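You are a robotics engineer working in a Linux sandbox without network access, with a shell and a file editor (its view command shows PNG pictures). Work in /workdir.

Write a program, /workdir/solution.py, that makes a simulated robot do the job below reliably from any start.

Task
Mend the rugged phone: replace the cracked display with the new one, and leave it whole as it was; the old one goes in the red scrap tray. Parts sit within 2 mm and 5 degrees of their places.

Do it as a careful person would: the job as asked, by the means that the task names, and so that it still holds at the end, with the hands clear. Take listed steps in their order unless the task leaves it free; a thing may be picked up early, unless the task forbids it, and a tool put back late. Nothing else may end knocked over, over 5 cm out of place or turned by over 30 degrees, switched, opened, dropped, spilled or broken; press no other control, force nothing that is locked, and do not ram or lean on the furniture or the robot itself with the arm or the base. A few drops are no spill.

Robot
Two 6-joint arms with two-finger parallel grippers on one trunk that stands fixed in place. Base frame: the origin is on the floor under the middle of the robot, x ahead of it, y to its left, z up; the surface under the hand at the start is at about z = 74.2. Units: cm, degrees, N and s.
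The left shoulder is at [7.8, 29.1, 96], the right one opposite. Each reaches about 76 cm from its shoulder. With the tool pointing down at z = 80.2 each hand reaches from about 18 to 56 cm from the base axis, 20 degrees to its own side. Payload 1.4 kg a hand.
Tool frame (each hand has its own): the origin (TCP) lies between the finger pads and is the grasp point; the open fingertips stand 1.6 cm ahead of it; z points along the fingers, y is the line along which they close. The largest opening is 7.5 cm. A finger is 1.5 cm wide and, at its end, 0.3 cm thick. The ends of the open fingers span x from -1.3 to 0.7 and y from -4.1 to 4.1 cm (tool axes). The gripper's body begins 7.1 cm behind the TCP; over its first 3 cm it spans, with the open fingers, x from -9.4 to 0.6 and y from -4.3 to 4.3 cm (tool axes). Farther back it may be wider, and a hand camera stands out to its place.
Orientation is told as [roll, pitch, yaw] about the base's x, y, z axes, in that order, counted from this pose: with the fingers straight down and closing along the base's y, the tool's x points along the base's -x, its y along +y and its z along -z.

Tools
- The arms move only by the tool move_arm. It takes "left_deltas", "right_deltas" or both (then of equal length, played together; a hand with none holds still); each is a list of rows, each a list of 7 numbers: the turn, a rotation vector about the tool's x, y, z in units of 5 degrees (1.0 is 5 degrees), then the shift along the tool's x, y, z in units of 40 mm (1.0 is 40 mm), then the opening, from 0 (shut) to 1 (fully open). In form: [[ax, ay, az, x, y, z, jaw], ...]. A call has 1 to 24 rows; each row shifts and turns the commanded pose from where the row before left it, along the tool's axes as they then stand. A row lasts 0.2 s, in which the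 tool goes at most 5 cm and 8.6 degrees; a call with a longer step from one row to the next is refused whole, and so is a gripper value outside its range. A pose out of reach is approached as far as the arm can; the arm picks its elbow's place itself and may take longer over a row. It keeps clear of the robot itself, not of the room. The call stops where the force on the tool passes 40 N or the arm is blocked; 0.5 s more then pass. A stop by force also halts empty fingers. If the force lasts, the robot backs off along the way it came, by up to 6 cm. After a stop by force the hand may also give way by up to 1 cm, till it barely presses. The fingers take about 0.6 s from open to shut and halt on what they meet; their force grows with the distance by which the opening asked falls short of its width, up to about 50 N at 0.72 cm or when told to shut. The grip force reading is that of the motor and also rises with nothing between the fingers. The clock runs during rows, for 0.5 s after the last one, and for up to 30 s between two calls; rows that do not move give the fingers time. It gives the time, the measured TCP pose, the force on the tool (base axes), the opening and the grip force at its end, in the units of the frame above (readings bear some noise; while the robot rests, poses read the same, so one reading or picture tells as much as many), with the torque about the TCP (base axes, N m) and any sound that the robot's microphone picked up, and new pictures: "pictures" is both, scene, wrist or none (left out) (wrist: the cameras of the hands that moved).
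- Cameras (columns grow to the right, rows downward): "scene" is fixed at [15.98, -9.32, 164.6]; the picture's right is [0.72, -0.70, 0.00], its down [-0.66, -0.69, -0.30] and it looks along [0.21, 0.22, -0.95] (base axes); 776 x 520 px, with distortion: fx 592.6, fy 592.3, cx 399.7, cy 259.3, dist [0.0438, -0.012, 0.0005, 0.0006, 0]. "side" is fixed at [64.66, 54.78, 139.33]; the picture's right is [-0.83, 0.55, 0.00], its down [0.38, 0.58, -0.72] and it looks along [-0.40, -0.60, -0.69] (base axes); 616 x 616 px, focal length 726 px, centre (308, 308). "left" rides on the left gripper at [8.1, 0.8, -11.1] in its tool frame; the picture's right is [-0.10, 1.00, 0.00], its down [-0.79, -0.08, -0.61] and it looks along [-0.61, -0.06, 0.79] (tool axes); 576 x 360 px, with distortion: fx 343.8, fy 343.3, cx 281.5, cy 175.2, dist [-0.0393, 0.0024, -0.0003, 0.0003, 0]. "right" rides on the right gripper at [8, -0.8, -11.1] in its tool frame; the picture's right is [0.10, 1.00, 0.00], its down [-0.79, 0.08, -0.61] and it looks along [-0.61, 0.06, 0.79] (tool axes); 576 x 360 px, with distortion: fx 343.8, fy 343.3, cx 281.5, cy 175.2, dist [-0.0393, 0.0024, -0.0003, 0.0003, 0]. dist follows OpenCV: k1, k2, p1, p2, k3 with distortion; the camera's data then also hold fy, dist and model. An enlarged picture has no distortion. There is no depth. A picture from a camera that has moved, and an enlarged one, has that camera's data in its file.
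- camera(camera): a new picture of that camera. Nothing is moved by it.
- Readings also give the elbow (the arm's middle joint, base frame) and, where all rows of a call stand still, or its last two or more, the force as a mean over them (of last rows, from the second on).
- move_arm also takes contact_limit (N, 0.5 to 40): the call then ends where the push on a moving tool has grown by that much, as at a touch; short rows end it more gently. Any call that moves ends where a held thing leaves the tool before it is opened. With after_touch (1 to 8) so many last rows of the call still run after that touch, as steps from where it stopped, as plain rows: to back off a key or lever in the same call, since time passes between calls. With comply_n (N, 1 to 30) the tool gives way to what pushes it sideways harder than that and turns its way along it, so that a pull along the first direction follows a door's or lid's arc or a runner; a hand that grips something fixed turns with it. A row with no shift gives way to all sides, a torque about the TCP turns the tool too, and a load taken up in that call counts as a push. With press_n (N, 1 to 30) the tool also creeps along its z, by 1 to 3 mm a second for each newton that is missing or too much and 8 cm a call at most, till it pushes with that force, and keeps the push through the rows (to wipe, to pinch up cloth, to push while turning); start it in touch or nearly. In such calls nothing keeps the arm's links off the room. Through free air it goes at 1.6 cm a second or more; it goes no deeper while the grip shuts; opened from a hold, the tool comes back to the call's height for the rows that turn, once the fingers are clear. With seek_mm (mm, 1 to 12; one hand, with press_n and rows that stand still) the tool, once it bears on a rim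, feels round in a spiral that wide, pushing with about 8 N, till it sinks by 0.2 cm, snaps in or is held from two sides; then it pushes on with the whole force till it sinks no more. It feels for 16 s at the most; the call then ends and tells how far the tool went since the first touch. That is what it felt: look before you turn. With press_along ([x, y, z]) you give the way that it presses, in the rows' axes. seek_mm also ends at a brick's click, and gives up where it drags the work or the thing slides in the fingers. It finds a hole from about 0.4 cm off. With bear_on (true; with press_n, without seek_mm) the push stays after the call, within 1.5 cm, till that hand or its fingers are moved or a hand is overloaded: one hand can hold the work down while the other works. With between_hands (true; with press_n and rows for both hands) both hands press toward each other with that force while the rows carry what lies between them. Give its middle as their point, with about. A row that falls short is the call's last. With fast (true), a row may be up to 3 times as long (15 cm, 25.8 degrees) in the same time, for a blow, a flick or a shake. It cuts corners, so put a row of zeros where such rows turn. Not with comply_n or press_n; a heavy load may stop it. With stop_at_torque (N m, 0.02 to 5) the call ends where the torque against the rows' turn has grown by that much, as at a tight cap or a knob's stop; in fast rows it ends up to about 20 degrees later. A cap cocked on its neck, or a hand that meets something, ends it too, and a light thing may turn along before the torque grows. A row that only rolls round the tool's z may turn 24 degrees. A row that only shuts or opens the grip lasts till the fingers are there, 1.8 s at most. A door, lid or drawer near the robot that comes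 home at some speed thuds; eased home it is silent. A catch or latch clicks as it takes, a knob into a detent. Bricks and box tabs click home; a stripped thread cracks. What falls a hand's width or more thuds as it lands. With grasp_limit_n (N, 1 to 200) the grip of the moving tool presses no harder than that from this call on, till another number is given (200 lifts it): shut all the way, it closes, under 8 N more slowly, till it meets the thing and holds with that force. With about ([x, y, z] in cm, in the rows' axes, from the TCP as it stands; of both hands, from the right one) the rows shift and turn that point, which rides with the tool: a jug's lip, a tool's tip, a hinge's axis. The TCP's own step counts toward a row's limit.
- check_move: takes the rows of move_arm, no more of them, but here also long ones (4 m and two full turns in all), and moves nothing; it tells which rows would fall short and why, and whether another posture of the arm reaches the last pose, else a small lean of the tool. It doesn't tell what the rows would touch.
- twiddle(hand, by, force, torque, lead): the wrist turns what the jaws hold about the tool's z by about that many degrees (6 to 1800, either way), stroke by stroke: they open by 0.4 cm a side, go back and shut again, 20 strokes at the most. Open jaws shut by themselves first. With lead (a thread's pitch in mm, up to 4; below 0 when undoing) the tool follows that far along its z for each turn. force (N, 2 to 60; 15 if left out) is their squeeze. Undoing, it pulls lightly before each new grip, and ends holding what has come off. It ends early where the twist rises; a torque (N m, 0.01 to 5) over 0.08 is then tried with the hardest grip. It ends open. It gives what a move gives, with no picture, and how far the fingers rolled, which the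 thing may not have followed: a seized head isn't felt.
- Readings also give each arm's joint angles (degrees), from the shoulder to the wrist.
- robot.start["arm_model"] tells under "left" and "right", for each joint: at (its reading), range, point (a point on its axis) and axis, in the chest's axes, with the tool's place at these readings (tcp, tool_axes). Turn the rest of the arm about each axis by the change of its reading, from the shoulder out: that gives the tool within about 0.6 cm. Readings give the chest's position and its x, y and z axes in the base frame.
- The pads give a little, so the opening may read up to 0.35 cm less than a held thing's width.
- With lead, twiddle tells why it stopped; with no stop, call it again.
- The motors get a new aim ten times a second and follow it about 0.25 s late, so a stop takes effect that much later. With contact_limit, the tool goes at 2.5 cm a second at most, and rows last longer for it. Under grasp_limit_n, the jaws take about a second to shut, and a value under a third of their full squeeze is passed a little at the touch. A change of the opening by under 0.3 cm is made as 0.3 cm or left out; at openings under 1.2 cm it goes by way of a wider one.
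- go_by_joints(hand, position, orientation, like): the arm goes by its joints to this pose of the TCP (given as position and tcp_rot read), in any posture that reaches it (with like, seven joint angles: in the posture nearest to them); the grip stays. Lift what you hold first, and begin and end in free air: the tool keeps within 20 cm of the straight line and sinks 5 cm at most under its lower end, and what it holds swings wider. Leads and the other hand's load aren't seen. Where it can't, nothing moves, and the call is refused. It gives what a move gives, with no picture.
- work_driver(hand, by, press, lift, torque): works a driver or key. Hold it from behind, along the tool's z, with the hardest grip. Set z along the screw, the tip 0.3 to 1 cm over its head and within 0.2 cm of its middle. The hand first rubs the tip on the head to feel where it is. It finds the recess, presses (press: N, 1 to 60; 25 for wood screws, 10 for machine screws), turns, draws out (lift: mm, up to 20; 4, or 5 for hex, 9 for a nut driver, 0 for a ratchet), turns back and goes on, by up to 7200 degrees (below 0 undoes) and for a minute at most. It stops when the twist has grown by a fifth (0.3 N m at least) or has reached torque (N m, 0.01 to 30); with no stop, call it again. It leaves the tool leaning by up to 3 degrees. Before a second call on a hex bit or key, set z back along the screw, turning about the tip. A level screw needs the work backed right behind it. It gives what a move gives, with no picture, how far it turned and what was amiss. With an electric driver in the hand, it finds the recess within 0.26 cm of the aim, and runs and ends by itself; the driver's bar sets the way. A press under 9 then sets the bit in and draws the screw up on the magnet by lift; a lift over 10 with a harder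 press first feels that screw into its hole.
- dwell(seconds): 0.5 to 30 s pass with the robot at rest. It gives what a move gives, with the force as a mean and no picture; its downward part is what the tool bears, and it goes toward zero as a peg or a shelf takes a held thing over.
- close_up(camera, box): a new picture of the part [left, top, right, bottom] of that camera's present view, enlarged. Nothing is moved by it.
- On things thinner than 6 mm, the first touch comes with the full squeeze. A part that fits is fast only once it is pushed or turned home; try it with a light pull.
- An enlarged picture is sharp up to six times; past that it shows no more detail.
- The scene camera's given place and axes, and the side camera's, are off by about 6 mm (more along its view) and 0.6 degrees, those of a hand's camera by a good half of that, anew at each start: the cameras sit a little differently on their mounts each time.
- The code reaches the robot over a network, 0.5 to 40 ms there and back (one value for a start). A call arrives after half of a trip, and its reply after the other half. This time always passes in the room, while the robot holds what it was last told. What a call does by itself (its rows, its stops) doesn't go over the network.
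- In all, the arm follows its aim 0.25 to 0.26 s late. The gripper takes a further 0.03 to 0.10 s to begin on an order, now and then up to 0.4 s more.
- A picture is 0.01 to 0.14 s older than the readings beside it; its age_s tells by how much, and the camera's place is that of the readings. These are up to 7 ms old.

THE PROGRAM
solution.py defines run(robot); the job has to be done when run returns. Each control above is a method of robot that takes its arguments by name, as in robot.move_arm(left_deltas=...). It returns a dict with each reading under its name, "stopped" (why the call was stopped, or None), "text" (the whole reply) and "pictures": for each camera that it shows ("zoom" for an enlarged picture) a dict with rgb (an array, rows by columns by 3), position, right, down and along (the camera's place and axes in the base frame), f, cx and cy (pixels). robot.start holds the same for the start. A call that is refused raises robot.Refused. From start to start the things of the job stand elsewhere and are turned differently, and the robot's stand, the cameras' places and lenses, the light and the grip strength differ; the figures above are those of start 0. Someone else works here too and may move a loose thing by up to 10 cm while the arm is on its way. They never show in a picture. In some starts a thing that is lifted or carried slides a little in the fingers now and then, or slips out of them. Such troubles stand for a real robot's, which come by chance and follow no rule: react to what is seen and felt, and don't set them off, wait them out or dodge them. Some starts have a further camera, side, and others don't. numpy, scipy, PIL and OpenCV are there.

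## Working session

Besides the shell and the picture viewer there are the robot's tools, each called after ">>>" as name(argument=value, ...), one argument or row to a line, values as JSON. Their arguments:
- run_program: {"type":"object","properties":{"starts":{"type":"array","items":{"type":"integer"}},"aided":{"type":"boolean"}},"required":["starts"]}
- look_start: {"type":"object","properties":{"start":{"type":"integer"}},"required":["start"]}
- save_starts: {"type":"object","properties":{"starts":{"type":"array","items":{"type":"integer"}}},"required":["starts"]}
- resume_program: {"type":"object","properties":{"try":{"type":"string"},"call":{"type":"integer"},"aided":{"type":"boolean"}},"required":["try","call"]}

Start 0 reads:
time_s: 0.0
left_position: [29.25, 16.35, 98.11]
left_tcp_rot: [0.3, -0.4, -0.9]
left_ft_force: [-0.4, -0.4, 0.1]
left_ft_torque: [0.0, -0.01, 0.01]
left_gripper_width: 7.51
left_gripper_force: 0.0
left_joint angles: [26.6, 7.7, 0.0, 96.1, 76.0, 90.5, 25.8]
left_elbow: [10.91, 27.48, 122.19]
right_position: [26.53, -5.59, 95.85]
right_tcp_rot: [0.1, -0.2, 1.0]
right_ft_force: [0.2, 0.7, 0.3]
right_ft_torque: [-0.02, 0.0, 0.0]
right_gripper_width: 7.51
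right_gripper_force: 0.0
right_joint angles: [44.5, 16.9, 0.0, 89.9, 73.0, 90.1, 43.5]
right_elbow: [12.89, -23.21, 121.29]
chest position: [-0.01, 0.0, 96.02]
chest axes: [[1.0, 0.0, 0.0], [0.0, 1.0, 0.0], [0.0, 0.0, 1.0]]
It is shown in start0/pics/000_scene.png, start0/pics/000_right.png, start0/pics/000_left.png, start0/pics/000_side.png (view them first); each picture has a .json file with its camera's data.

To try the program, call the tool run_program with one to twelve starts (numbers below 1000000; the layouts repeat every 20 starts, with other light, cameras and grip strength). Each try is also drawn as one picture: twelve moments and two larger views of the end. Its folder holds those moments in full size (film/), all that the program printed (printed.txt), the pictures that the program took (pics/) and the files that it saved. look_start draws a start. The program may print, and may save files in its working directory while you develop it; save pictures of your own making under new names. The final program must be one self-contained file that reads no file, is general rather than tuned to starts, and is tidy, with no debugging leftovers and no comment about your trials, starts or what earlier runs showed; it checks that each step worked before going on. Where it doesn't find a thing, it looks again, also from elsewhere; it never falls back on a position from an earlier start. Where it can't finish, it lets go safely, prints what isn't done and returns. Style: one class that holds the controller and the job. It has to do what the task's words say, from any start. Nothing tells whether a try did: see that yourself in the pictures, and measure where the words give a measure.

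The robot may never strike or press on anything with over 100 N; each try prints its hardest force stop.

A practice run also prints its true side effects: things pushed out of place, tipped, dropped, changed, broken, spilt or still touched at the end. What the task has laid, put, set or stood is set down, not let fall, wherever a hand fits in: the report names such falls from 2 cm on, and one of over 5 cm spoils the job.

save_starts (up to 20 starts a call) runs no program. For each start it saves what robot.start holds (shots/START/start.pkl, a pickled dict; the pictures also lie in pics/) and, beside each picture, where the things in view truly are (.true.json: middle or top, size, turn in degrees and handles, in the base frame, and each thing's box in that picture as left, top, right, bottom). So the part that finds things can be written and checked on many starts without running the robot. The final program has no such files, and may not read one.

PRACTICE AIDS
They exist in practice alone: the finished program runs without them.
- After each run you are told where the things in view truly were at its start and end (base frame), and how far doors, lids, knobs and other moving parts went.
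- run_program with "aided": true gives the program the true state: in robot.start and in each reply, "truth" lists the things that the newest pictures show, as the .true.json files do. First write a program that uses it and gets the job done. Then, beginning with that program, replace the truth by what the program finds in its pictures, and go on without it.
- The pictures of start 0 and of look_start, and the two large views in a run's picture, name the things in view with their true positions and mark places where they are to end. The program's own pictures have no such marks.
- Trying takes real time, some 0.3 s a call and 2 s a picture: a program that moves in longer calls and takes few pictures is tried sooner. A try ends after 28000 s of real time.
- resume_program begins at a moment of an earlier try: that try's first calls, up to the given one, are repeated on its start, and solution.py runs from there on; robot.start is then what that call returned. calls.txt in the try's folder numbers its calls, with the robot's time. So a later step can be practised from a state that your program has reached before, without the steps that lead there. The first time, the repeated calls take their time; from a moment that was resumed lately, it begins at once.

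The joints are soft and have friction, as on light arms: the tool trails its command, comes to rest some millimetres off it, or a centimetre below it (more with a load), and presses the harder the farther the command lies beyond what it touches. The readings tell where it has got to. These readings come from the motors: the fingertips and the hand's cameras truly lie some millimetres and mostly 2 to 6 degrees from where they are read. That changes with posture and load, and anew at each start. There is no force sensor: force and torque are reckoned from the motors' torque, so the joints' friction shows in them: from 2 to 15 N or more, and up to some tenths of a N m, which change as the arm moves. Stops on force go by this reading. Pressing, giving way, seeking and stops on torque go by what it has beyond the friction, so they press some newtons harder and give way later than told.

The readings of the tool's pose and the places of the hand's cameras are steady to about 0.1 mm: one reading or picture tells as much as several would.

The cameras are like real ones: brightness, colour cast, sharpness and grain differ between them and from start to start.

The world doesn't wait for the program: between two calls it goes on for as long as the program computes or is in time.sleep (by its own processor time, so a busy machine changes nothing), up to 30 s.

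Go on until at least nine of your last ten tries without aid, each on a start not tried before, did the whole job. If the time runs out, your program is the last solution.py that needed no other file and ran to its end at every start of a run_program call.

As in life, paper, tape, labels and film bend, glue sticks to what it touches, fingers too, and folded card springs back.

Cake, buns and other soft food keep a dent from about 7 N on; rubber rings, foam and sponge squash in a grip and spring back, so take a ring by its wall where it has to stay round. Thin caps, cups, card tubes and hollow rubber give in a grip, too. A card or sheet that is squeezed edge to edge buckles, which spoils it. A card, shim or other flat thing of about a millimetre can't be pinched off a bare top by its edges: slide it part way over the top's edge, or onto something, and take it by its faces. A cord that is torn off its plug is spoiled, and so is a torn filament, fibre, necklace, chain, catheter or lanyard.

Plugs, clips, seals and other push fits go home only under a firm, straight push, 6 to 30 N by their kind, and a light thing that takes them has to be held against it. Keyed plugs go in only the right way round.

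```bash
cd /workdir; ls -laR . | head -50; cat start0/pics/*.json; nproc; free -g; python3 -V
```

```text
.:
total 16
drwxr-xr-x  4 agent agent 4096 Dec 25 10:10 .
drwxr-xr-x 22 root  root  4096 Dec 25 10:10 ..
drwxr-xr-x  2 agent agent 4096 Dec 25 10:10 pics
drwxr-xr-x  3 agent agent 4096 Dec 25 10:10 start0

./pics:
total 8
drwxr-xr-x 2 agent agent 4096 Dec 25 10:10 .
drwxr-xr-x 4 agent agent 4096 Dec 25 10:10 ..

./start0:
total 12
drwxr-xr-x 3 agent agent 4096 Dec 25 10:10 .
drwxr-xr-x 4 agent agent 4096 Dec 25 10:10 ..
drwxr-xr-x 2 agent agent 4096 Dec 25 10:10 pics

./start0/pics:
total 1740
drwxr-xr-x 2 agent agent   4096 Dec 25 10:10 .
drwxr-xr-x 3 agent agent   4096 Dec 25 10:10 ..
-rw-r--r-- 1 agent agent    276 Jan  1  1970 000_left.json
-rw-r--r-- 1 agent agent 280037 Jan  1  1970 000_left.png
-rw-r--r-- 1 agent agent    275 Jan  1  1970 000_right.json
-rw-r--r-- 1 agent agent 314987 Jan  1  1970 000_right.png
-rw-r--r-- 1 agent agent    272 Jan  1  1970 000_scene.json
-rw-r--r-- 1 agent agent 620206 Jan  1  1970 000_scene.png
-rw-r--r-- 1 agent agent    196 Jan  1  1970 000_side.json
-rw-r--r-- 1 agent agent 534942 Jan  1  1970 000_side.png
{"position": [21.15, 17.21, 109.17], "right": [0.1134, 0.9935, 0.0081], "down": [0.7811, -0.0942, 0.6172], "along": [0.6139, -0.0637, -0.7867], "f": 343.8, "cx": 281.5, "cy": 175.2, "fy": 343.3, "dist": [-0.0393, 0.0024, -0.0003, 0.0003, 0], "model": "radial", "age_s": 0.123}{"position": [18.59, -6.51, 106.97], "right": [-0.1139, 0.9935, 0.0026], "down": [0.7841, 0.0883, 0.6143], "along": [0.6101, 0.0721, -0.7891], "f": 343.8, "cx": 281.5, "cy": 175.2, "fy": 343.3, "dist": [-0.0393, 0.0024, -0.0003, 0.0003, 0], "model": "radial", "age_s": 0.128}{"position": [15.98, -9.32, 164.6], "right": [0.7186, -0.6954, 0.0], "down":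 [-0.6632, -0.6852, -0.3011], "along": [0.2094, 0.2164, -0.9536], "f": 592.6, "cx": 399.7, "cy": 259.3, "fy": 592.3, "dist": [0.0438, -0.012, 0.0005, 0.0006, 0], "model": "radial", "age_s": 0.121}{"position": [64.66, 54.78, 139.33], "right": [-0.8349, 0.5505, 0.0], "down": [0.3797, 0.5758, -0.7241], "along": [-0.3986, -0.6045, -0.6897], "f": 726.5, "cx": 308.0, "cy": 308.0, "age_s": 0.115}2
               total        used        free      shared  buff/cache   available
Mem:               3           0           3           0           0           3
Swap:              0           0           0
Python 3.13.15
```

View /workdir/start0/pics/000_scene.png

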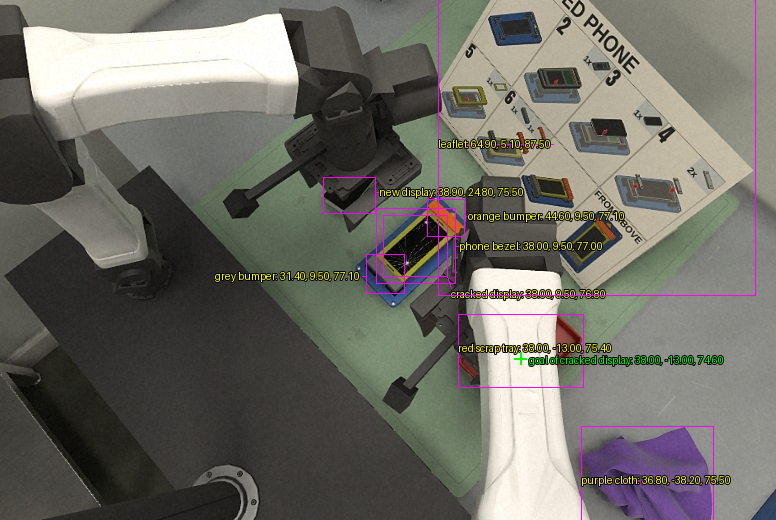

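View /workdir/start0/pics/000_right.png

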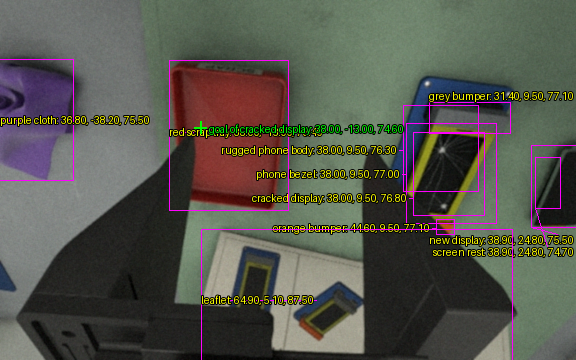

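View /workdir/start0/pics/000_left.png

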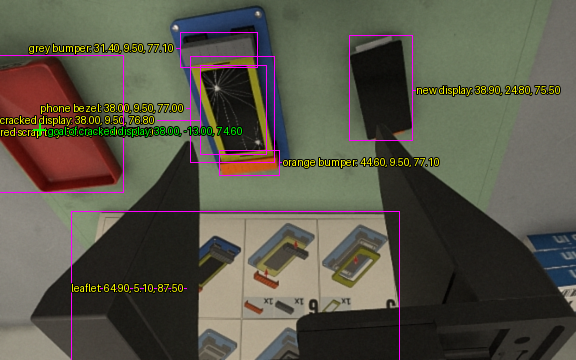

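View /workdir/start0/pics/000_side.png

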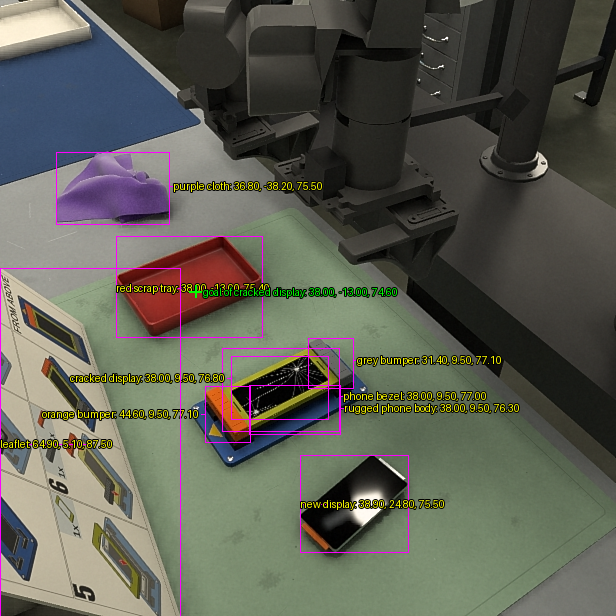

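>>> save_starts(
  starts=[0,1,2,3,4,5,6,7,8,9,10,11,12,13,14,15,16,17,18,19],
)

```text
shots/0: start.pkl, pics/000_scene.true.json, pics/000_right.true.json, pics/000_left.true.json, pics/000_side.true.json
shots/1: start.pkl, pics/000_scene.true.json, pics/000_right.true.json, pics/000_left.true.json, pics/000_side.true.json
shots/2: start.pkl, pics/000_scene.true.json, pics/000_right.true.json, pics/000_left.true.json, pics/000_side.true.json
shots/3: start.pkl, pics/000_scene.true.json, pics/000_right.true.json, pics/000_left.true.json, pics/000_side.true.json
shots/4: start.pkl, pics/000_scene.true.json, pics/000_right.true.json, pics/000_left.true.json, pics/000_side.true.json
shots/5: start.pkl, pics/000_scene.true.json, pics/000_right.true.json, pics/000_left.true.json, pics/000_side.true.json
shots/6: start.pkl, pics/000_scene.true.json, pics/000_right.true.json, pics/000_left.true.json, pics/000_side.true.json
shots/7: start.pkl, pics/000_scene.true.json, pics/000_right.true.json, pics/000_left.true.json, pics/000_side.true.json
shots/8: start.pkl, pics/000_scene.true.json, pics/000_right.true.json, pics/000_left.true.json, pics/000_side.true.json
shots/9: start.pkl, pics/000_scene.true.json, pics/000_right.true.json, pics/000_left.true.json, pics/000_side.true.json
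shots/10: start.pkl, pics/000_scene.true.json, pics/000_right.true.json, pics/000_left.true.json, pics/000_side.true.json
shots/11: start.pkl, pics/000_scene.true.json, pics/000_right.true.json, pics/000_left.true.json, pics/000_side.true.json
shots/12: start.pkl, pics/000_scene.true.json, pics/000_right.true.json, pics/000_left.true.json, pics/000_side.true.json
shots/13: start.pkl, pics/000_scene.true.json, pics/000_right.true.json, pics/000_left.true.json, pics/000_side.true.json
shots/14: start.pkl, pics/000_scene.true.json, pics/000_right.true.json, pics/000_left.true.json, pics/000_side.true.json
shots/15: start.pkl, pics/000_scene.true.json, pics/000_right.true.json, pics/000_left.true.json, pics/000_side.true.json
shots/16: start.pkl, pics/000_scene.true.json, pics/000_right.true.json, pics/000_left.true.json, pics/000_side.true.json
shots/17: start.pkl, pics/000_scene.true.json, pics/000_right.true.json, pics/000_left.true.json, pics/000_side.true.json
shots/18: start.pkl, pics/000_scene.true.json, pics/000_right.true.json, pics/000_left.true.json, pics/000_side.true.json
shots/19: start.pkl, pics/000_scene.true.json, pics/000_right.true.json, pics/000_left.true.json, pics/000_side.true.json
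```

```bash
cd /workdir; ls shots/0 shots/0/pics; cat shots/0/pics/000_scene.true.json; echo; cat shots/0/pics/000_left.true.json; python3 -c "
import pickle
d=pickle.load(open('shots/0/start.pkl','rb'))
for k,v in d.items():
    if k=='pictures':
        for c,p in v.items(): print(c,{a:(b if a!='rgb' else b.shape) for a,b in p.items()})
    else: print(k,repr(v))
"; pip list 2>/dev/null
```

```text
shots/0:
pics
start.pkl

shots/0/pics:
000_left.json
000_left.png
000_left.true.json
000_right.json
000_right.png
000_right.true.json
000_scene.json
000_scene.png
000_scene.true.json
000_side.json
000_side.png
000_side.true.json
{"time_s": 0.0, "things": [{"name": "rugged phone body", "centre": [38.0, 9.5, 76.3], "size": [5.7, 14.4, 1.5], "yaw": -90.0, "tilt": 0, "foot_top_z": [75.6, 77.1]}, {"name": "new display", "centre": [38.9, 24.8, 75.5], "size": [5.0, 11.3, 0.5], "yaw": -80.0, "tilt": 0, "foot_top_z": [75.3, 75.8], "box": [323, 177, 375, 213]}, {"name": "phone bezel", "centre": [38.0, 9.5, 77.0], "size": [6.0, 14.4, 0.7], "yaw": -90.0, "tilt": 0, "foot_top_z": [76.6, 77.3], "box": [376, 208, 455, 283]}, {"name": "orange bumper", "centre": [44.6, 9.5, 77.1], "size": [6.6, 1.7, 1.4], "yaw": -90.0, "tilt": 0, "foot_top_z": [76.4, 77.9], "box": [427, 199, 464, 236]}, {"name": "grey bumper", "centre": [31.4, 9.5, 77.1], "size": [6.6, 1.7, 1.4], "yaw": -90.0, "tilt": 0, "foot_top_z": [76.4, 77.9], "box": [366, 254, 404, 293]}, {"name": "cracked display", "centre": [38.0, 9.5, 76.8], "size": [5.0, 11.3, 0.5], "yaw": -90.0, "tilt": 0, "foot_top_z": [76.6, 77.1], "box": [383, 215, 447, 276]}, {"name": "scrap", "top": [38.0, -13.0, 74.6], "size": [10.4, 15.4], "yaw": -90.0}, {"name": "red scrap tray", "centre": [38.0, -13.0, 75.4], "size": [11.0, 16.0, 2.4], "yaw": -90.0, "tilt":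 0, "foot_top_z": [74.2, 76.6], "box": [458, 314, 583, 387]}, {"name": "screen rest", "centre": [38.9, 24.8, 74.7], "size": [4.0, 6.8, 1.1], "yaw": -83.0, "tilt": 0, "foot_top_z": [74.2, 75.3]}, {"name": "purple cloth", "centre": [36.8, -38.2, 75.5], "corners": [[31.2, -48.6, 74.1], [36.8, -49.6, 74.1], [47.6, -37.1, 74.1], [33.5, -29.2, 75.2]], "top_z": 79.0, "own_corners": [[40.0, -31.5, 74.2], [33.7, -36.9, 74.1], [31.2, -48.6, 74.1], [47.6, -37.1, 74.1]], "lies_open": 0.25, "box": [581, 426, 713, 530]}, {"name": "leaflet", "centre": [64.9, 5.1, 87.5], "size": [42.0, 19.3, 26.5], "yaw": -99.0, "tilt": 0, "foot_top_z": [74.2, 100.7], "box": [438, -11, 755, 295]}]}
{"time_s": 0.0, "things": [{"name": "rugged phone body", "centre": [38.0, 9.5, 76.3], "size": [5.7, 14.4, 1.5], "yaw": -90.0, "tilt": 0, "foot_top_z": [75.6, 77.1]}, {"name": "new display", "centre": [38.9, 24.8, 75.5], "size": [5.0, 11.3, 0.5], "yaw": -80.0, "tilt": 0, "foot_top_z": [75.3, 75.8], "box": [349, 35, 412, 140]}, {"name": "phone bezel", "centre": [38.0, 9.5, 77.0], "size": [6.0, 14.4, 0.7], "yaw": -90.0, "tilt": 0, "foot_top_z": [76.6, 77.3], "box": [190, 56, 274, 162]}, {"name": "orange bumper", "centre": [44.6, 9.5, 77.1], "size": [6.6, 1.7, 1.4], "yaw": -90.0, "tilt": 0, "foot_top_z": [76.4, 77.9], "box": [219, 150, 279, 175]}, {"name": "grey bumper", "centre": [31.4, 9.5, 77.1], "size": [6.6, 1.7, 1.4], "yaw": -90.0, "tilt": 0, "foot_top_z": [76.4, 77.9], "box": [180, 32, 257, 67]}, {"name": "cracked display", "centre": [38.0, 9.5, 76.8], "size": [5.0, 11.3, 0.5], "yaw": -90.0, "tilt": 0, "foot_top_z": [76.6, 77.1], "box": [200, 65, 266, 154]}, {"name": "scrap", "top": [38.0, -13.0, 74.6], "size": [10.4, 15.4], "yaw": -90.0}, {"name": "red scrap tray", "centre": [38.0, -13.0, 75.4], "size": [11.0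, 16.0, 2.4], "yaw": -90.0, "tilt": 0, "foot_top_z": [74.2, 76.6], "box": [-21, 55, 123, 192]}, {"name": "screen rest", "centre": [38.9, 24.8, 74.7], "size": [4.0, 6.8, 1.1], "yaw": -83.0, "tilt": 0, "foot_top_z": [74.2, 75.3]}, {"name": "purple cloth", "centre": [36.8, -38.2, 75.5], "corners": [[31.2, -48.6, 74.1], [36.8, -49.6, 74.1], [47.6, -37.1, 74.1], [33.5, -29.2, 75.2]], "top_z": 79.0, "own_corners": [[40.0, -31.5, 74.2], [33.7, -36.9, 74.1], [31.2, -48.6, 74.1], [47.6, -37.1, 74.1]], "lies_open": 0.25}, {"name": "leaflet", "centre": [64.9, 5.1, 87.5], "size": [42.0, 19.3, 26.5], "yaw": -99.0, "tilt": 0, "foot_top_z": [74.2, 100.7], "box": [71, 211, 399, 366]}]}stopped None
text 'time_s: 0.0\nleft_position: [29.25, 16.35, 98.11]\nleft_tcp_rot: [0.3, -0.4, -0.9]\nleft_ft_force: [-0.4, -0.4, 0.1]\nleft_ft_torque: [0.0, -0.01, 0.01]\nleft_gripper_width: 7.51\nleft_gripper_force: 0.0\nleft_joint angles: [26.6, 7.7, 0.0, 96.1, 76.0, 90.5, 25.8]\nleft_elbow: [10.91, 27.48, 122.19]\nright_position: [26.53, -5.59, 95.85]\nright_tcp_rot: [0.1, -0.2, 1.0]\nright_ft_force: [0.2, 0.7, 0.3]\nright_ft_torque: [-0.02, 0.0, 0.0]\nright_gripper_width: 7.51\nright_gripper_force: 0.0\nright_joint angles: [44.5, 16.9, 0.0, 89.9, 73.0, 90.1, 43.5]\nright_elbow: [12.89, -23.21, 121.29]\nchest position: [-0.01, 0.0, 96.02]\nchest axes: [[1.0, 0.0, 0.0], [0.0, 1.0, 0.0], [0.0, 0.0, 1.0]]'
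time_s 0.0
left_position [29.25, 16.35, 98.11]
left_tcp_rot [0.3, -0.4, -0.9]
left_ft_force [-0.4, -0.4, 0.1]
left_ft_torque [0.0, -0.01, 0.01]
left_gripper_width 7.51
left_gripper_force 0.0
left_joint angles [26.6, 7.7, 0.0, 96.1, 76.0, 90.5, 25.8]
left_elbow [10.91, 27.48, 122.19]
right_position [26.53, -5.59, 95.85]
right_tcp_rot [0.1, -0.2, 1.0]
right_ft_force [0.2, 0.7, 0.3]
right_ft_torque [-0.02, 0.0, 0.0]
right_gripper_width 7.51
right_gripper_force 0.0
right_joint angles [44.5, 16.9, 0.0, 89.9, 73.0, 90.1, 43.5]
right_elbow [12.89, -23.21, 121.29]
chest position [-0.01, 0.0, 96.02]
chest axes [[1.0, 0.0, 0.0], [0.0, 1.0, 0.0], [0.0, 0.0, 1.0]]
scene {'position': array([ 15.98,  -9.32, 164.6 ]), 'right': array([ 0.7186, -0.6954,  0.    ]), 'down': array([-0.6632, -0.6852, -0.3011]), 'along': array([ 0.2094,  0.2164, -0.9536]), 'f': 592.6, 'cx': 399.7, 'cy': 259.3, 'fy': 592.3, 'dist': array([ 0.0438, -0.012 ,  0.0005,  0.0006,  0.    ]), 'model': 'radial', 'age_s': 0.121, 'rgb': (520, 776, 3)}
right {'position': array([ 18.59,  -6.51, 106.97]), 'right': array([-0.1139,  0.9935,  0.0026]), 'down': array([0.7841, 0.0883, 0.6143]), 'along': array([ 0.6101,  0.0721, -0.7891]), 'f': 343.8, 'cx': 281.5, 'cy': 175.2, 'fy': 343.3, 'dist': array([-0.0393,  0.0024, -0.0003,  0.0003,  0.    ]), 'model': 'radial', 'age_s': 0.128, 'rgb': (360, 576, 3)}
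left {'position': array([ 21.15,  17.21, 109.17]), 'right': array([0.1134, 0.9935, 0.0081]), 'down': array([ 0.7811, -0.0942,  0.6172]), 'along': array([ 0.6139, -0.0637, -0.7867]), 'f': 343.8, 'cx': 281.5, 'cy': 175.2, 'fy': 343.3, 'dist': array([-0.0393,  0.0024, -0.0003,  0.0003,  0.    ]), 'model': 'radial', 'age_s': 0.123, 'rgb': (360, 576, 3)}
side {'position': array([ 64.66,  54.78, 139.33]), 'right': array([-0.8349,  0.5505,  0.    ]), 'down': array([ 0.3797,  0.5758, -0.7241]), 'along': array([-0.3986, -0.6045, -0.6897]), 'f': 726.5, 'cx': 308.0, 'cy': 308.0, 'age_s': 0.115, 'rgb': (616, 616, 3)}
arm_model {'left': {'at': [26.64, 7.65, 0.0, 96.12, 75.98, 90.49, 25.75], 'range': [[-148.0, 173.0], [-88.0, 118.0], [0.0, 0.0], [2.0, 175.0], [-88.0, 88.0], [2.0, 178.0], [-118.0, 118.0]], 'point': [[6.0, 30.0, -4.09], [7.79, 29.1, 0.0], [7.79, 29.1, 0.0], [10.93, 27.52, 26.16], [33.47, 16.21, 26.16], [37.04, 14.43, 18.78], [33.53, 16.22, 15.23]], 'axis': [[0.0, 0.0, -1.0], [0.4484, 0.8938, 0.0], [0.0, 0.0, 0.0], [0.4484, 0.8938, 0.0], [0.4484, 0.8938, 0.0], [0.8938, -0.4484, 0.0044], [-0.0078, -0.0057, 1.0]], 'slides': [False, False, False, False, False, False, False], 'tcp': [29.24, 16.37, 2.1], 'tool_axes': [[-0.9999, 0.0155, -0.0077], [0.0154, 0.9999, 0.0058], [0.0078, 0.0057, -1.0]]}, 'right': {'at': [44.5, 16.94, 0.0, 89.9, 72.98, 90.05, 43.52], 'range': [[-148.0, 173.0], [-88.0, 118.0], [0.0, 0.0], [2.0, 175.0], [-88.0, 88.0], [2.0, 178.0], [-118.0, 118.0]], 'point': [[6.0, -30.0, -4.09], [7.42, -28.6, 0.0], [7.42, -28.6, 0.0], [12.91, -23.21, 25.25], [30.88, -5.55, 23.9], [33.71, -2.77, 16.51], [30.9, -5.53, 12.97]], 'axis': [[0.0, 0.0, 1.0], [-0.7009, 0.7133, 0.0], [0.0, 0.0, 0.0], [-0.7009, 0.7133, 0.0], [-0.7009, 0.7133, 0.0], [-0.7133, -0.7009, -0.0031], [0.0029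, 0.0016, -1.0]], 'slides': [False, False, False, False, False, False, False], 'tcp': [26.54, -5.59, -0.14], 'tool_axes': [[-0.9999, -0.017, -0.0029], [-0.017, 0.9999, 0.0015], [0.0029, 0.0016, -1.0]]}}
```

```bash
cd /workdir; python3 -c "
import json,glob,pickle,numpy as np
for s in range(20):
    d=pickle.load(open(f'shots/{s}/start.pkl','rb'))
    t=json.load(open(f'shots/{s}/pics/000_scene.true.json'))
    print('==',s,list(d['pictures']), d['left_position'],d['right_position'],d['chest position'],d['pictures']['scene']['position'])
    for th in t['things']:
        print('   ',th['name'],th.get('centre',th.get('top')),th.get('size'),th.get('yaw'),th.get('foot_top_z'))
"; python3 -c "import cv2,scipy,numpy;print(cv2.__version__,scipy.__version__,numpy.__version__)"; python3 -c "import matplotlib"
```

```text
== 0 ['scene', 'right', 'left', 'side'] [29.25, 16.35, 98.11] [26.53, -5.59, 95.85] [-0.01, 0.0, 96.02] [ 15.98  -9.32 164.6 ]
    rugged phone body [38.0, 9.5, 76.3] [5.7, 14.4, 1.5] -90.0 [75.6, 77.1]
    new display [38.9, 24.8, 75.5] [5.0, 11.3, 0.5] -80.0 [75.3, 75.8]
    phone bezel [38.0, 9.5, 77.0] [6.0, 14.4, 0.7] -90.0 [76.6, 77.3]
    orange bumper [44.6, 9.5, 77.1] [6.6, 1.7, 1.4] -90.0 [76.4, 77.9]
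    grey bumper [31.4, 9.5, 77.1] [6.6, 1.7, 1.4] -90.0 [76.4, 77.9]
    cracked display [38.0, 9.5, 76.8] [5.0, 11.3, 0.5] -90.0 [76.6, 77.1]
    scrap [38.0, -13.0, 74.6] [10.4, 15.4] -90.0 None
    red scrap tray [38.0, -13.0, 75.4] [11.0, 16.0, 2.4] -90.0 [74.2, 76.6]
    screen rest [38.9, 24.8, 74.7] [4.0, 6.8, 1.1] -83.0 [74.2, 75.3]
    purple cloth [36.8, -38.2, 75.5] None None None
    leaflet [64.9, 5.1, 87.5] [42.0, 19.3, 26.5] -99.0 [74.2, 100.7]
== 1 ['scene', 'right', 'left', 'side'] [30.57, 12.83, 95.92] [33.89, -20.13, 95.88] [-0.01, 0.01, 95.99] [  9.66  -3.04 165.67]
    rugged phone body [43.0, -0.5, 76.3] [5.7, 14.4, 1.5] -90.0 [75.6, 77.1]
    new display [34.1, 13.3, 75.5] [5.0, 11.3, 0.5] -62.0 [75.3, 75.8]
    phone bezel [43.0, -0.5, 77.0] [6.0, 14.4, 0.7] -90.0 [76.6, 77.3]
    orange bumper [49.6, -0.5, 77.1] [6.6, 1.7, 1.4] -90.0 [76.4, 77.9]
    grey bumper [36.4, -0.5, 77.1] [6.6, 1.7, 1.4] -90.0 [76.4, 77.9]
    cracked display [43.0, -0.5, 76.8] [5.0, 11.3, 0.5] -90.0 [76.6, 77.1]
    scrap [43.0, -23.0, 74.6] [10.4, 15.4] -90.0 None
    screen rest [34.1, 13.3, 74.7] [4.0, 6.8, 1.1] -65.0 [74.2, 75.3]
    red scrap tray [43.0, -23.0, 75.4] [11.0, 16.0, 2.4] -90.0 [74.2, 76.6]
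    purple cloth [41.8, -48.2, 75.5] None None None
    leaflet [71.5, 6.6, 87.5] [42.0, 19.3, 26.5] -84.0 [74.2, 100.7]
== 2 ['scene', 'right', 'left', 'side'] [32.28, 8.86, 95.9] [33.52, -20.58, 95.9] [0.0, 0.02, 96.0] [ 17.16   1.83 169.56]
    rugged phone body [43.0, -0.5, 76.3] [5.7, 14.4, 1.5] -90.0 [75.6, 77.1]
    new display [41.8, 19.1, 75.5] [5.0, 11.3, 0.5] -70.0 [75.3, 75.8]
    phone bezel [43.0, -0.5, 77.0] [6.0, 14.4, 0.7] -90.0 [76.6, 77.3]
    orange bumper [49.6, -0.5, 77.1] [6.6, 1.7, 1.4] -90.0 [76.4, 77.9]
    grey bumper [36.4, -0.5, 77.1] [6.6, 1.7, 1.4] -90.0 [76.4, 77.9]
    cracked display [43.0, -0.5, 76.8] [5.0, 11.3, 0.5] -90.0 [76.6, 77.1]
    scrap [43.0, -23.0, 74.6] [10.4, 15.4] -90.0 None
    red scrap tray [43.0, -23.0, 75.4] [11.0, 16.0, 2.4] -90.0 [74.2, 76.6]
    screen rest [41.8, 19.1, 74.7] [4.0, 6.8, 1.1] -73.0 [74.2, 75.3]
    purple cloth [41.8, -48.2, 75.5] None None None
    leaflet [76.0, 4.3, 87.5] [42.0, 19.3, 26.5] -93.0 [74.2, 100.7]
== 3 ['scene', 'right', 'left', 'side'] [35.32, 17.22, 95.89] [26.85, -4.4, 95.83] [0.0, 0.0, 96.0] [ 38.74   3.5  169.49]
    rugged phone body [38.0, 9.5, 76.3] [5.7, 14.4, 1.5] -90.0 [75.6, 77.1]
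    new display [29.5, 27.3, 75.5] [5.0, 11.3, 0.5] -50.0 [75.3, 75.8]
    phone bezel [38.0, 9.5, 77.0] [6.0, 14.4, 0.7] -90.0 [76.6, 77.3]
    orange bumper [44.6, 9.5, 77.1] [6.6, 1.7, 1.4] -90.0 [76.4, 77.9]
    grey bumper [31.4, 9.5, 77.1] [6.6, 1.7, 1.4] -90.0 [76.4, 77.9]
    cracked display [38.0, 9.5, 76.8] [5.0, 11.3, 0.5] -90.0 [76.6, 77.1]
    scrap [38.0, -13.0, 74.6] [10.4, 15.4] -90.0 None
    screen rest [29.5, 27.3, 74.7] [4.0, 6.8, 1.1] -53.0 [74.2, 75.3]
    red scrap tray [38.0, -13.0, 75.4] [11.0, 16.0, 2.4] -90.0 [74.2, 76.6]
    leaflet [60.0, 18.1, 87.5] [42.0, 19.3, 26.5] -88.0 [74.2, 100.7]
    purple cloth [36.8, -38.2, 75.5] None None None
== 4 ['scene', 'right', 'left', 'side'] [35.27, 17.59, 95.92] [26.6, -5.71, 100.72] [-0.02, -0.02, 95.99] [ 20.71  11.04 166.51]
    rugged phone body [38.0, 9.5, 76.3] [5.7, 14.4, 1.5] -90.0 [75.6, 77.1]
    new display [48.1, 22.3, 75.5] [5.0, 11.3, 0.5] -112.0 [75.3, 75.8]
    phone bezel [38.0, 9.5, 77.0] [6.0, 14.4, 0.7] -90.0 [76.6, 77.3]
    orange bumper [44.6, 9.5, 77.1] [6.6, 1.7, 1.4] -90.0 [76.4, 77.9]
    grey bumper [31.4, 9.5, 77.1] [6.6, 1.7, 1.4] -90.0 [76.4, 77.9]
    cracked display [38.0, 9.5, 76.8] [5.0, 11.3, 0.5] -90.0 [76.6, 77.1]
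    scrap [38.0, -13.0, 74.6] [10.4, 15.4] -90.0 None
    screen rest [48.1, 22.3, 74.7] [4.0, 6.8, 1.1] -115.0 [74.2, 75.3]
    red scrap tray [38.0, -13.0, 75.4] [11.0, 16.0, 2.4] -90.0 [74.2, 76.6]
    leaflet [67.4, 7.5, 87.5] [42.0, 19.3, 26.5] -87.0 [74.2, 100.7]
    purple cloth [36.8, -38.2, 75.5] None None None
== 5 ['scene', 'right', 'left', 'side'] [31.76, 23.77, 99.76] [32.22, -8.65, 95.88] [-0.01, 0.01, 96.0] [ 15.18   6.97 166.84]
    rugged phone body [38.0, 9.5, 76.3] [5.7, 14.4, 1.5] -90.0 [75.6, 77.1]
    new display [41.6, 26.4, 75.5] [5.0, 11.3, 0.5] -97.0 [75.3, 75.8]
    phone bezel [38.0, 9.5, 77.0] [6.0, 14.4, 0.7] -90.0 [76.6, 77.3]
    orange bumper [44.6, 9.5, 77.1] [6.6, 1.7, 1.4] -90.0 [76.4, 77.9]
    grey bumper [31.3, 9.5, 77.1] [6.6, 1.7, 1.4] -90.0 [76.4, 77.9]
    cracked display [38.0, 9.5, 76.8] [5.0, 11.3, 0.5] -90.0 [76.6, 77.1]
    scrap [38.0, -13.0, 74.6] [10.4, 15.4] -90.0 None
    red scrap tray [38.0, -13.0, 75.4] [11.0, 16.0, 2.4] -90.0 [74.2, 76.6]
    screen rest [41.6, 26.4, 74.7] [4.0, 6.8, 1.1] -100.0 [74.2, 75.3]
    leaflet [61.2, 7.4, 87.5] [42.0, 19.3, 26.5] -85.0 [74.2, 100.7]
    purple cloth [36.8, -38.2, 75.5] None None None
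== 6 ['scene', 'right', 'left', 'side'] [31.7, 23.53, 101.06] [31.36, -10.84, 95.95] [-0.01, -0.01, 95.99] [  9.01   0.72 163.12]
    rugged phone body [38.0, 9.5, 76.3] [5.7, 14.4, 1.5] -90.0 [75.6, 77.1]
    new display [26.9, 19.8, 75.5] [5.0, 11.3, 0.5] -70.0 [75.3, 75.8]
    phone bezel [38.0, 9.5, 77.0] [6.0, 14.4, 0.7] -90.0 [76.6, 77.3]
    orange bumper [44.6, 9.5, 77.1] [6.6, 1.7, 1.4] -90.0 [76.4, 77.9]
    grey bumper [31.4, 9.5, 77.1] [6.6, 1.7, 1.4] -90.0 [76.4, 77.9]
    cracked display [38.0, 9.5, 76.8] [5.0, 11.3, 0.5] -90.0 [76.6, 77.1]
    scrap [38.0, -13.0, 74.6] [10.4, 15.4] -90.0 None
    red scrap tray [38.0, -13.0, 75.4] [11.0, 16.0, 2.4] -90.0 [74.2, 76.6]
    screen rest [26.9, 19.8, 74.7] [4.0, 6.8, 1.1] -73.0 [74.2, 75.3]
    purple cloth [36.8, -38.2, 75.5] None None None
    leaflet [63.8, 4.9, 87.5] [42.0, 19.3, 26.5] -89.0 [74.2, 100.7]
== 7 ['scene', 'right', 'left', 'side'] [30.03, 14.72, 102.28] [31.99, -9.55, 96.01] [-0.01, -0.01, 96.0] [ 20.48  -9.7  164.24]
    rugged phone body [48.0, 4.5, 76.3] [5.7, 14.4, 1.5] -90.0 [75.6, 77.1]
    new display [45.5, 20.0, 75.5] [5.0, 11.3, 0.5] -59.0 [75.3, 75.8]
    phone bezel [48.0, 4.5, 77.0] [6.0, 14.4, 0.7] -90.0 [76.6, 77.3]
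    orange bumper [54.6, 4.5, 77.1] [6.6, 1.7, 1.4] -90.0 [76.4, 77.9]
    grey bumper [41.4, 4.5, 77.1] [6.6, 1.7, 1.4] -90.0 [76.4, 77.9]
    cracked display [48.0, 4.5, 76.8] [5.0, 11.3, 0.5] -90.0 [76.6, 77.1]
    scrap [48.0, -18.0, 74.6] [10.4, 15.4] -90.0 None
    red scrap tray [48.0, -18.0, 75.4] [11.0, 16.0, 2.4] -90.0 [74.2, 76.6]
    purple cloth [46.8, -43.2, 75.5] None None None
    leaflet [72.8, 1.8, 87.5] [42.0, 19.3, 26.5] -104.0 [74.2, 100.7]
== 8 ['scene', 'right', 'left', 'side'] [31.17, 24.49, 102.21] [27.03, -2.94, 99.12] [0.01, -0.0, 95.99] [ -4.82  26.32 203.24]
    rugged phone body [38.0, 14.5, 76.3] [5.7, 14.4, 1.5] -90.0 [75.6, 77.1]
    new display [39.9, 35.6, 75.5] [5.0, 11.3, 0.5] -52.0 [75.3, 75.8]
    phone bezel [38.0, 14.5, 77.0] [6.0, 14.4, 0.7] -90.0 [76.6, 77.3]
    orange bumper [44.6, 14.5, 77.1] [6.6, 1.7, 1.4] -90.0 [76.4, 77.9]
    grey bumper [31.4, 14.5, 77.1] [6.6, 1.7, 1.4] -90.0 [76.4, 77.9]
    cracked display [38.0, 14.5, 76.8] [5.0, 11.3, 0.5] -90.0 [76.6, 77.1]
    scrap [38.0, -8.0, 74.6] [10.4, 15.4] -90.0 None
    red scrap tray [38.0, -8.0, 75.4] [11.0, 16.0, 2.4] -90.0 [74.2, 76.6]
    screen rest [39.9, 35.6, 74.7] [4.0, 6.8, 1.1] -55.0 [74.2, 75.3]
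    leaflet [63.0, 27.1, 87.5] [42.0, 19.3, 26.5] -97.0 [74.2, 100.7]
    purple cloth [36.8, -33.2, 75.5] None None None
== 9 ['scene', 'right', 'left', 'side'] [31.03, 30.69, 95.89] [27.15, -1.66, 95.95] [-0.01, 0.01, 96.0] [ 55.37   2.72 163.17]
    rugged phone body [38.0, 14.5, 76.3] [5.7, 14.4, 1.5] -90.0 [75.6, 77.1]
    new display [35.7, 26.8, 75.5] [5.0, 11.3, 0.5] -117.0 [75.3, 75.8]
    phone bezel [38.0, 14.5, 77.0] [6.0, 14.4, 0.7] -90.0 [76.6, 77.3]
    orange bumper [44.6, 14.5, 77.1] [6.6, 1.7, 1.4] -90.0 [76.4, 77.9]
    grey bumper [31.3, 14.5, 77.1] [6.6, 1.7, 1.4] -90.0 [76.4, 77.9]
    cracked display [38.0, 14.5, 76.8] [5.0, 11.3, 0.5] -90.0 [76.6, 77.1]
    scrap [38.0, -8.0, 74.6] [10.4, 15.4] -90.0 None
    screen rest [35.7, 26.8, 74.7] [4.0, 6.8, 1.1] -120.0 [74.2, 75.3]
    red scrap tray [38.0, -8.0, 75.4] [11.0, 16.0, 2.4] -90.0 [74.2, 76.6]
    leaflet [59.9, 18.3, 87.5] [42.0, 19.3, 26.5] -87.0 [74.2, 100.7]
    purple cloth [36.8, -33.2, 75.5] None None None
== 10 ['scene', 'right', 'left', 'side'] [29.37, 15.86, 101.7] [26.19, -7.87, 100.68] [0.0, -0.0, 96.01] [ 60.21 -19.14 166.55]
    rugged phone body [43.0, 4.5, 76.3] [5.7, 14.4, 1.5] -90.0 [75.6, 77.1]
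    new display [46.6, 19.2, 75.5] [5.0, 11.3, 0.5] -111.0 [75.3, 75.8]
    phone bezel [43.0, 4.5, 77.0] [6.0, 14.4, 0.7] -90.0 [76.6, 77.3]
    orange bumper [49.6, 4.5, 77.1] [6.6, 1.7, 1.4] -90.0 [76.4, 77.9]
    grey bumper [36.3, 4.5, 77.1] [6.6, 1.7, 1.4] -90.0 [76.4, 77.9]
    cracked display [43.0, 4.5, 76.8] [5.0, 11.3, 0.5] -90.0 [76.6, 77.1]
    scrap [43.0, -18.0, 74.6] [10.4, 15.4] -90.0 None
    screen rest [46.6, 19.2, 74.7] [4.0, 6.8, 1.1] -114.0 [74.2, 75.3]
    red scrap tray [43.0, -18.0, 75.4] [11.0, 16.0, 2.4] -90.0 [74.2, 76.6]
== 11 ['scene', 'right', 'left', 'side'] [33.13, 21.25, 95.79] [27.01, -5.11, 95.82] [0.01, -0.01, 95.99] [ 50.92   7.84 168.06]
    rugged phone body [43.0, 9.5, 76.3] [5.7, 14.4, 1.5] -90.0 [75.6, 77.1]
    new display [51.0, 28.5, 75.5] [5.0, 11.3, 0.5] -51.0 [75.3, 75.8]
    phone bezel [43.0, 9.5, 77.0] [6.0, 14.4, 0.7] -90.0 [76.6, 77.3]
    orange bumper [49.6, 9.5, 77.1] [6.6, 1.7, 1.4] -90.0 [76.4, 77.9]
    grey bumper [36.4, 9.5, 77.1] [6.6, 1.7, 1.4] -90.0 [76.4, 77.9]
    cracked display [43.0, 9.5, 76.8] [5.0, 11.3, 0.5] -90.0 [76.6, 77.1]
    scrap [43.0, -13.0, 74.6] [10.4, 15.4] -90.0 None
    red scrap tray [43.0, -13.0, 75.4] [11.0, 16.0, 2.4] -90.0 [74.2, 76.6]
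    screen rest [51.0, 28.5, 74.7] [4.0, 6.8, 1.1] -54.0 [74.2, 75.3]
    leaflet [66.0, -3.4, 87.5] [42.0, 19.3, 26.5] -97.0 [74.2, 100.7]
    purple cloth [41.8, -38.2, 75.5] None None None
== 12 ['scene', 'right', 'left', 'side'] [32.56, 22.03, 95.79] [26.63, -3.67, 95.97] [0.0, 0.02, 95.99] [ 50.88   3.21 171.6 ]
    rugged phone body [48.0, 14.5, 76.3] [5.7, 14.4, 1.5] -90.0 [75.6, 77.1]
    new display [35.9, 26.8, 75.5] [5.0, 11.3, 0.5] -120.0 [75.3, 75.8]
    phone bezel [48.0, 14.5, 77.0] [6.0, 14.4, 0.7] -90.0 [76.6, 77.3]
    orange bumper [54.6, 14.5, 77.1] [6.6, 1.7, 1.4] -90.0 [76.4, 77.9]
    grey bumper [41.3, 14.5, 77.1] [6.6, 1.7, 1.4] -90.0 [76.4, 77.9]
    cracked display [48.0, 14.5, 76.8] [5.0, 11.3, 0.5] -90.0 [76.6, 77.1]
    scrap [48.0, -8.0, 74.6] [10.4, 15.4] -90.0 None
    screen rest [35.9, 26.8, 74.7] [4.0, 6.8, 1.1] -123.0 [74.2, 75.3]
    red scrap tray [48.0, -8.0, 75.4] [11.0, 16.0, 2.4] -90.0 [74.2, 76.6]
    purple cloth [46.8, -33.2, 75.5] None None None
    leaflet [75.4, 14.7, 87.5] [42.0, 19.3, 26.5] -109.0 [74.2, 100.7]
== 13 ['scene', 'right', 'left', 'side'] [33.97, 28.47, 95.86] [26.69, -3.38, 95.97] [-0.01, -0.01, 96.01] [ 19.9   14.82 164.47]
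    rugged phone body [43.0, 19.5, 76.3] [5.7, 14.4, 1.5] -90.0 [75.6, 77.1]
    new display [32.9, 32.8, 75.5] [5.0, 11.3, 0.5] -74.0 [75.3, 75.8]
    phone bezel [43.0, 19.5, 77.0] [6.0, 14.4, 0.7] -90.0 [76.6, 77.3]
    orange bumper [49.6, 19.5, 77.1] [6.6, 1.7, 1.4] -90.0 [76.4, 77.9]
    grey bumper [36.3, 19.5, 77.1] [6.6, 1.7, 1.4] -90.0 [76.4, 77.9]
    cracked display [43.0, 19.5, 76.8] [5.0, 11.3, 0.5] -90.0 [76.6, 77.1]
    scrap [43.0, -3.0, 74.6] [10.4, 15.4] -90.0 None
    screen rest [32.9, 32.8, 74.7] [4.0, 6.8, 1.1] -77.0 [74.2, 75.3]
    red scrap tray [43.0, -3.0, 75.4] [11.0, 16.0, 2.4] -90.0 [74.2, 76.6]
    purple cloth [41.8, -28.2, 75.5] None None None
    leaflet [69.6, 17.5, 87.5] [42.0, 19.3, 26.5] -76.0 [74.2, 100.7]
== 14 ['scene', 'right', 'left', 'side'] [27.94, 18.26, 100.58] [25.84, -7.67, 98.65] [0.0, 0.0, 96.01] [ 25.56  -6.72 165.38]
    rugged phone body [43.0, 9.5, 76.3] [5.7, 14.4, 1.5] -90.0 [75.6, 77.1]
    new display [45.7, 27.4, 75.5] [5.0, 11.3, 0.5] -77.0 [75.3, 75.8]
    phone bezel [43.0, 9.5, 77.0] [6.0, 14.4, 0.7] -90.0 [76.6, 77.3]
    orange bumper [49.6, 9.5, 77.1] [6.6, 1.7, 1.4] -90.0 [76.4, 77.9]
    grey bumper [36.3, 9.5, 77.1] [6.6, 1.7, 1.4] -90.0 [76.4, 77.9]
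    cracked display [43.0, 9.5, 76.8] [5.0, 11.3, 0.5] -90.0 [76.6, 77.1]
    scrap [43.0, -13.0, 74.6] [10.4, 15.4] -90.0 None
    red scrap tray [43.0, -13.0, 75.4] [11.0, 16.0, 2.4] -90.0 [74.2, 76.6]
    screen rest [45.7, 27.4, 74.7] [4.0, 6.8, 1.1] -80.0 [74.2, 75.3]
    purple cloth [41.8, -38.2, 75.5] None None None
== 15 ['scene', 'right', 'left', 'side'] [26.03, 46.43, 101.3] [30.35, -14.08, 95.8] [0.01, -0.0, 95.99] [  9.18  19.56 171.71]
    rugged phone body [38.0, 4.5, 76.3] [5.7, 14.4, 1.5] -90.0 [75.6, 77.1]
    new display [38.8, 16.9, 75.5] [5.0, 11.3, 0.5] -63.0 [75.3, 75.8]
    phone bezel [38.0, 4.5, 77.0] [6.0, 14.4, 0.7] -90.0 [76.6, 77.3]
    orange bumper [44.6, 4.5, 77.1] [6.6, 1.7, 1.4] -90.0 [76.4, 77.9]
    grey bumper [31.4, 4.5, 77.1] [6.6, 1.7, 1.4] -90.0 [76.4, 77.9]
    cracked display [38.0, 4.5, 76.8] [5.0, 11.3, 0.5] -90.0 [76.6, 77.1]
    scrap [38.0, -18.0, 74.6] [10.4, 15.4] -90.0 None
    red scrap tray [38.0, -18.0, 75.4] [11.0, 16.0, 2.4] -90.0 [74.2, 76.6]
    purple cloth [36.8, -43.2, 75.5] None None None
    screen rest [38.8, 16.9, 74.7] [4.0, 6.8, 1.1] -66.0 [74.2, 75.3]
    leaflet [69.7, 0.6, 87.5] [42.0, 19.3, 26.5] -88.0 [74.2, 100.7]
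== 16 ['scene', 'right', 'left', 'side'] [37.65, 20.69, 95.88] [31.92, -9.6, 95.93] [0.0, -0.0, 95.99] [ 30.61   0.71 169.03]
    rugged phone body [38.0, 9.5, 76.3] [5.7, 14.4, 1.5] -90.0 [75.6, 77.1]
    new display [38.7, 29.2, 75.5] [5.0, 11.3, 0.5] -49.0 [75.3, 75.8]
    phone bezel [38.0, 9.5, 77.0] [6.0, 14.4, 0.7] -90.0 [76.6, 77.3]
    orange bumper [44.6, 9.5, 77.1] [6.6, 1.7, 1.4] -90.0 [76.4, 77.9]
    grey bumper [31.3, 9.5, 77.1] [6.6, 1.7, 1.4] -90.0 [76.4, 77.9]
    cracked display [38.0, 9.5, 76.8] [5.0, 11.3, 0.5] -90.0 [76.6, 77.1]
    scrap [38.0, -13.0, 74.6] [10.4, 15.4] -90.0 None
    red scrap tray [38.0, -13.0, 75.4] [11.0, 16.0, 2.4] -90.0 [74.2, 76.6]
    screen rest [38.7, 29.2, 74.7] [4.0, 6.8, 1.1] -52.0 [74.2, 75.3]
    leaflet [63.3, -1.5, 87.5] [42.0, 19.3, 26.5] -99.0 [74.2, 100.7]
    purple cloth [36.8, -38.2, 75.5] None None None
== 17 ['scene', 'right', 'left', 'side'] [33.15, 21.83, 97.9] [32.4, -8.41, 95.89] [0.01, 0.02, 96.0] [ 20.88   3.62 169.83]
    rugged phone body [43.0, 9.5, 76.3] [5.7, 14.4, 1.5] -90.0 [75.6, 77.1]
    new display [44.5, 28.4, 75.5] [5.0, 11.3, 0.5] -79.0 [75.3, 75.8]
    phone bezel [43.0, 9.5, 77.0] [6.0, 14.4, 0.7] -90.0 [76.6, 77.3]
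    orange bumper [49.6, 9.5, 77.1] [6.6, 1.7, 1.4] -90.0 [76.4, 77.9]
    grey bumper [36.3, 9.5, 77.1] [6.6, 1.7, 1.4] -90.0 [76.4, 77.9]
    cracked display [43.0, 9.5, 76.8] [5.0, 11.3, 0.5] -90.0 [76.6, 77.1]
    scrap [43.0, -13.0, 74.6] [10.4, 15.4] -90.0 None
    red scrap tray [43.0, -13.0, 75.4] [11.0, 16.0, 2.4] -90.0 [74.2, 76.6]
    screen rest [44.5, 28.4, 74.7] [4.0, 6.8, 1.1] -82.0 [74.2, 75.3]
    purple cloth [41.8, -38.2, 75.5] None None None
    leaflet [69.3, 16.1, 87.5] [42.0, 19.3, 26.5] -90.0 [74.2, 100.7]
== 18 ['scene', 'right', 'left', 'side'] [31.16, 12.29, 99.61] [34.93, -18.55, 95.9] [-0.0, -0.01, 96.01] [ 15.54  -1.39 201.85]
    rugged phone body [38.0, 4.5, 76.3] [5.7, 14.4, 1.5] -90.0 [75.6, 77.1]
    new display [27.8, 15.9, 75.5] [5.0, 11.3, 0.5] -53.0 [75.3, 75.8]
    phone bezel [38.0, 4.5, 77.0] [6.0, 14.4, 0.7] -90.0 [76.6, 77.3]
    orange bumper [44.6, 4.5, 77.1] [6.6, 1.7, 1.4] -90.0 [76.4, 77.9]
    grey bumper [31.4, 4.5, 77.1] [6.6, 1.7, 1.4] -90.0 [76.4, 77.9]
    cracked display [38.0, 4.5, 76.8] [5.0, 11.3, 0.5] -90.0 [76.6, 77.1]
    scrap [38.0, -18.0, 74.6] [10.4, 15.4] -90.0 None
    red scrap tray [38.0, -18.0, 75.4] [11.0, 16.0, 2.4] -90.0 [74.2, 76.6]
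    purple cloth [36.8, -43.2, 75.5] None None None
    leaflet [59.9, 3.2, 87.5] [42.0, 19.3, 26.5] -88.0 [74.2, 100.7]
== 19 ['scene', 'right', 'left', 'side'] [25.97, 7.62, 101.9] [29.64, -15.18, 100.01] [0.02, -0.0, 96.0] [ 51.47 -19.06 164.1 ]
    rugged phone body [43.0, -0.5, 76.3] [5.7, 14.4, 1.5] -90.0 [75.6, 77.1]
    new display [44.5, 12.2, 75.5] [5.0, 11.3, 0.5] -101.0 [75.3, 75.8]
    phone bezel [43.0, -0.5, 77.0] [6.0, 14.4, 0.7] -90.0 [76.6, 77.3]
    orange bumper [49.6, -0.5, 77.1] [6.6, 1.7, 1.4] -90.0 [76.4, 77.9]
    grey bumper [36.4, -0.5, 77.1] [6.6, 1.7, 1.4] -90.0 [76.4, 77.9]
    cracked display [43.0, -0.5, 76.8] [5.0, 11.3, 0.5] -90.0 [76.6, 77.1]
    scrap [43.0, -23.0, 74.6] [10.4, 15.4] -90.0 None
    red scrap tray [43.0, -23.0, 75.4] [11.0, 16.0, 2.4] -90.0 [74.2, 76.6]
    screen rest [44.5, 12.2, 74.7] [4.0, 6.8, 1.1] -104.0 [74.2, 75.3]
    leaflet [64.8, -8.1, 87.5] [42.0, 19.3, 26.5] -94.0 [74.2, 100.7]
    purple cloth [41.8, -48.2, 75.5] None None None
4.12.0 1.16.1 2.3.5Traceback (most recent call last):
  File "<string>", line 1, in <module>
    import matplotlib
ModuleNotFoundError: No module named 'matplotlib'
```

```bash
cd /workdir; python3 -c "
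import cv2,numpy as np
for k in range(2):
    ims=[cv2.resize(cv2.imread(f'shots/{s}/pics/000_scene.png'),(582,390),interpolation=cv2.INTER_AREA) for s in range(k*10,k*10+10)]
    ims+= [ims[0]*0]*2
    cv2.imwrite(f'/tmp/m{k}.png',np.vstack([np.hstack(ims[i*3:i*3+3]) for i in range(4)]))
"
```

```text
(no output)
```

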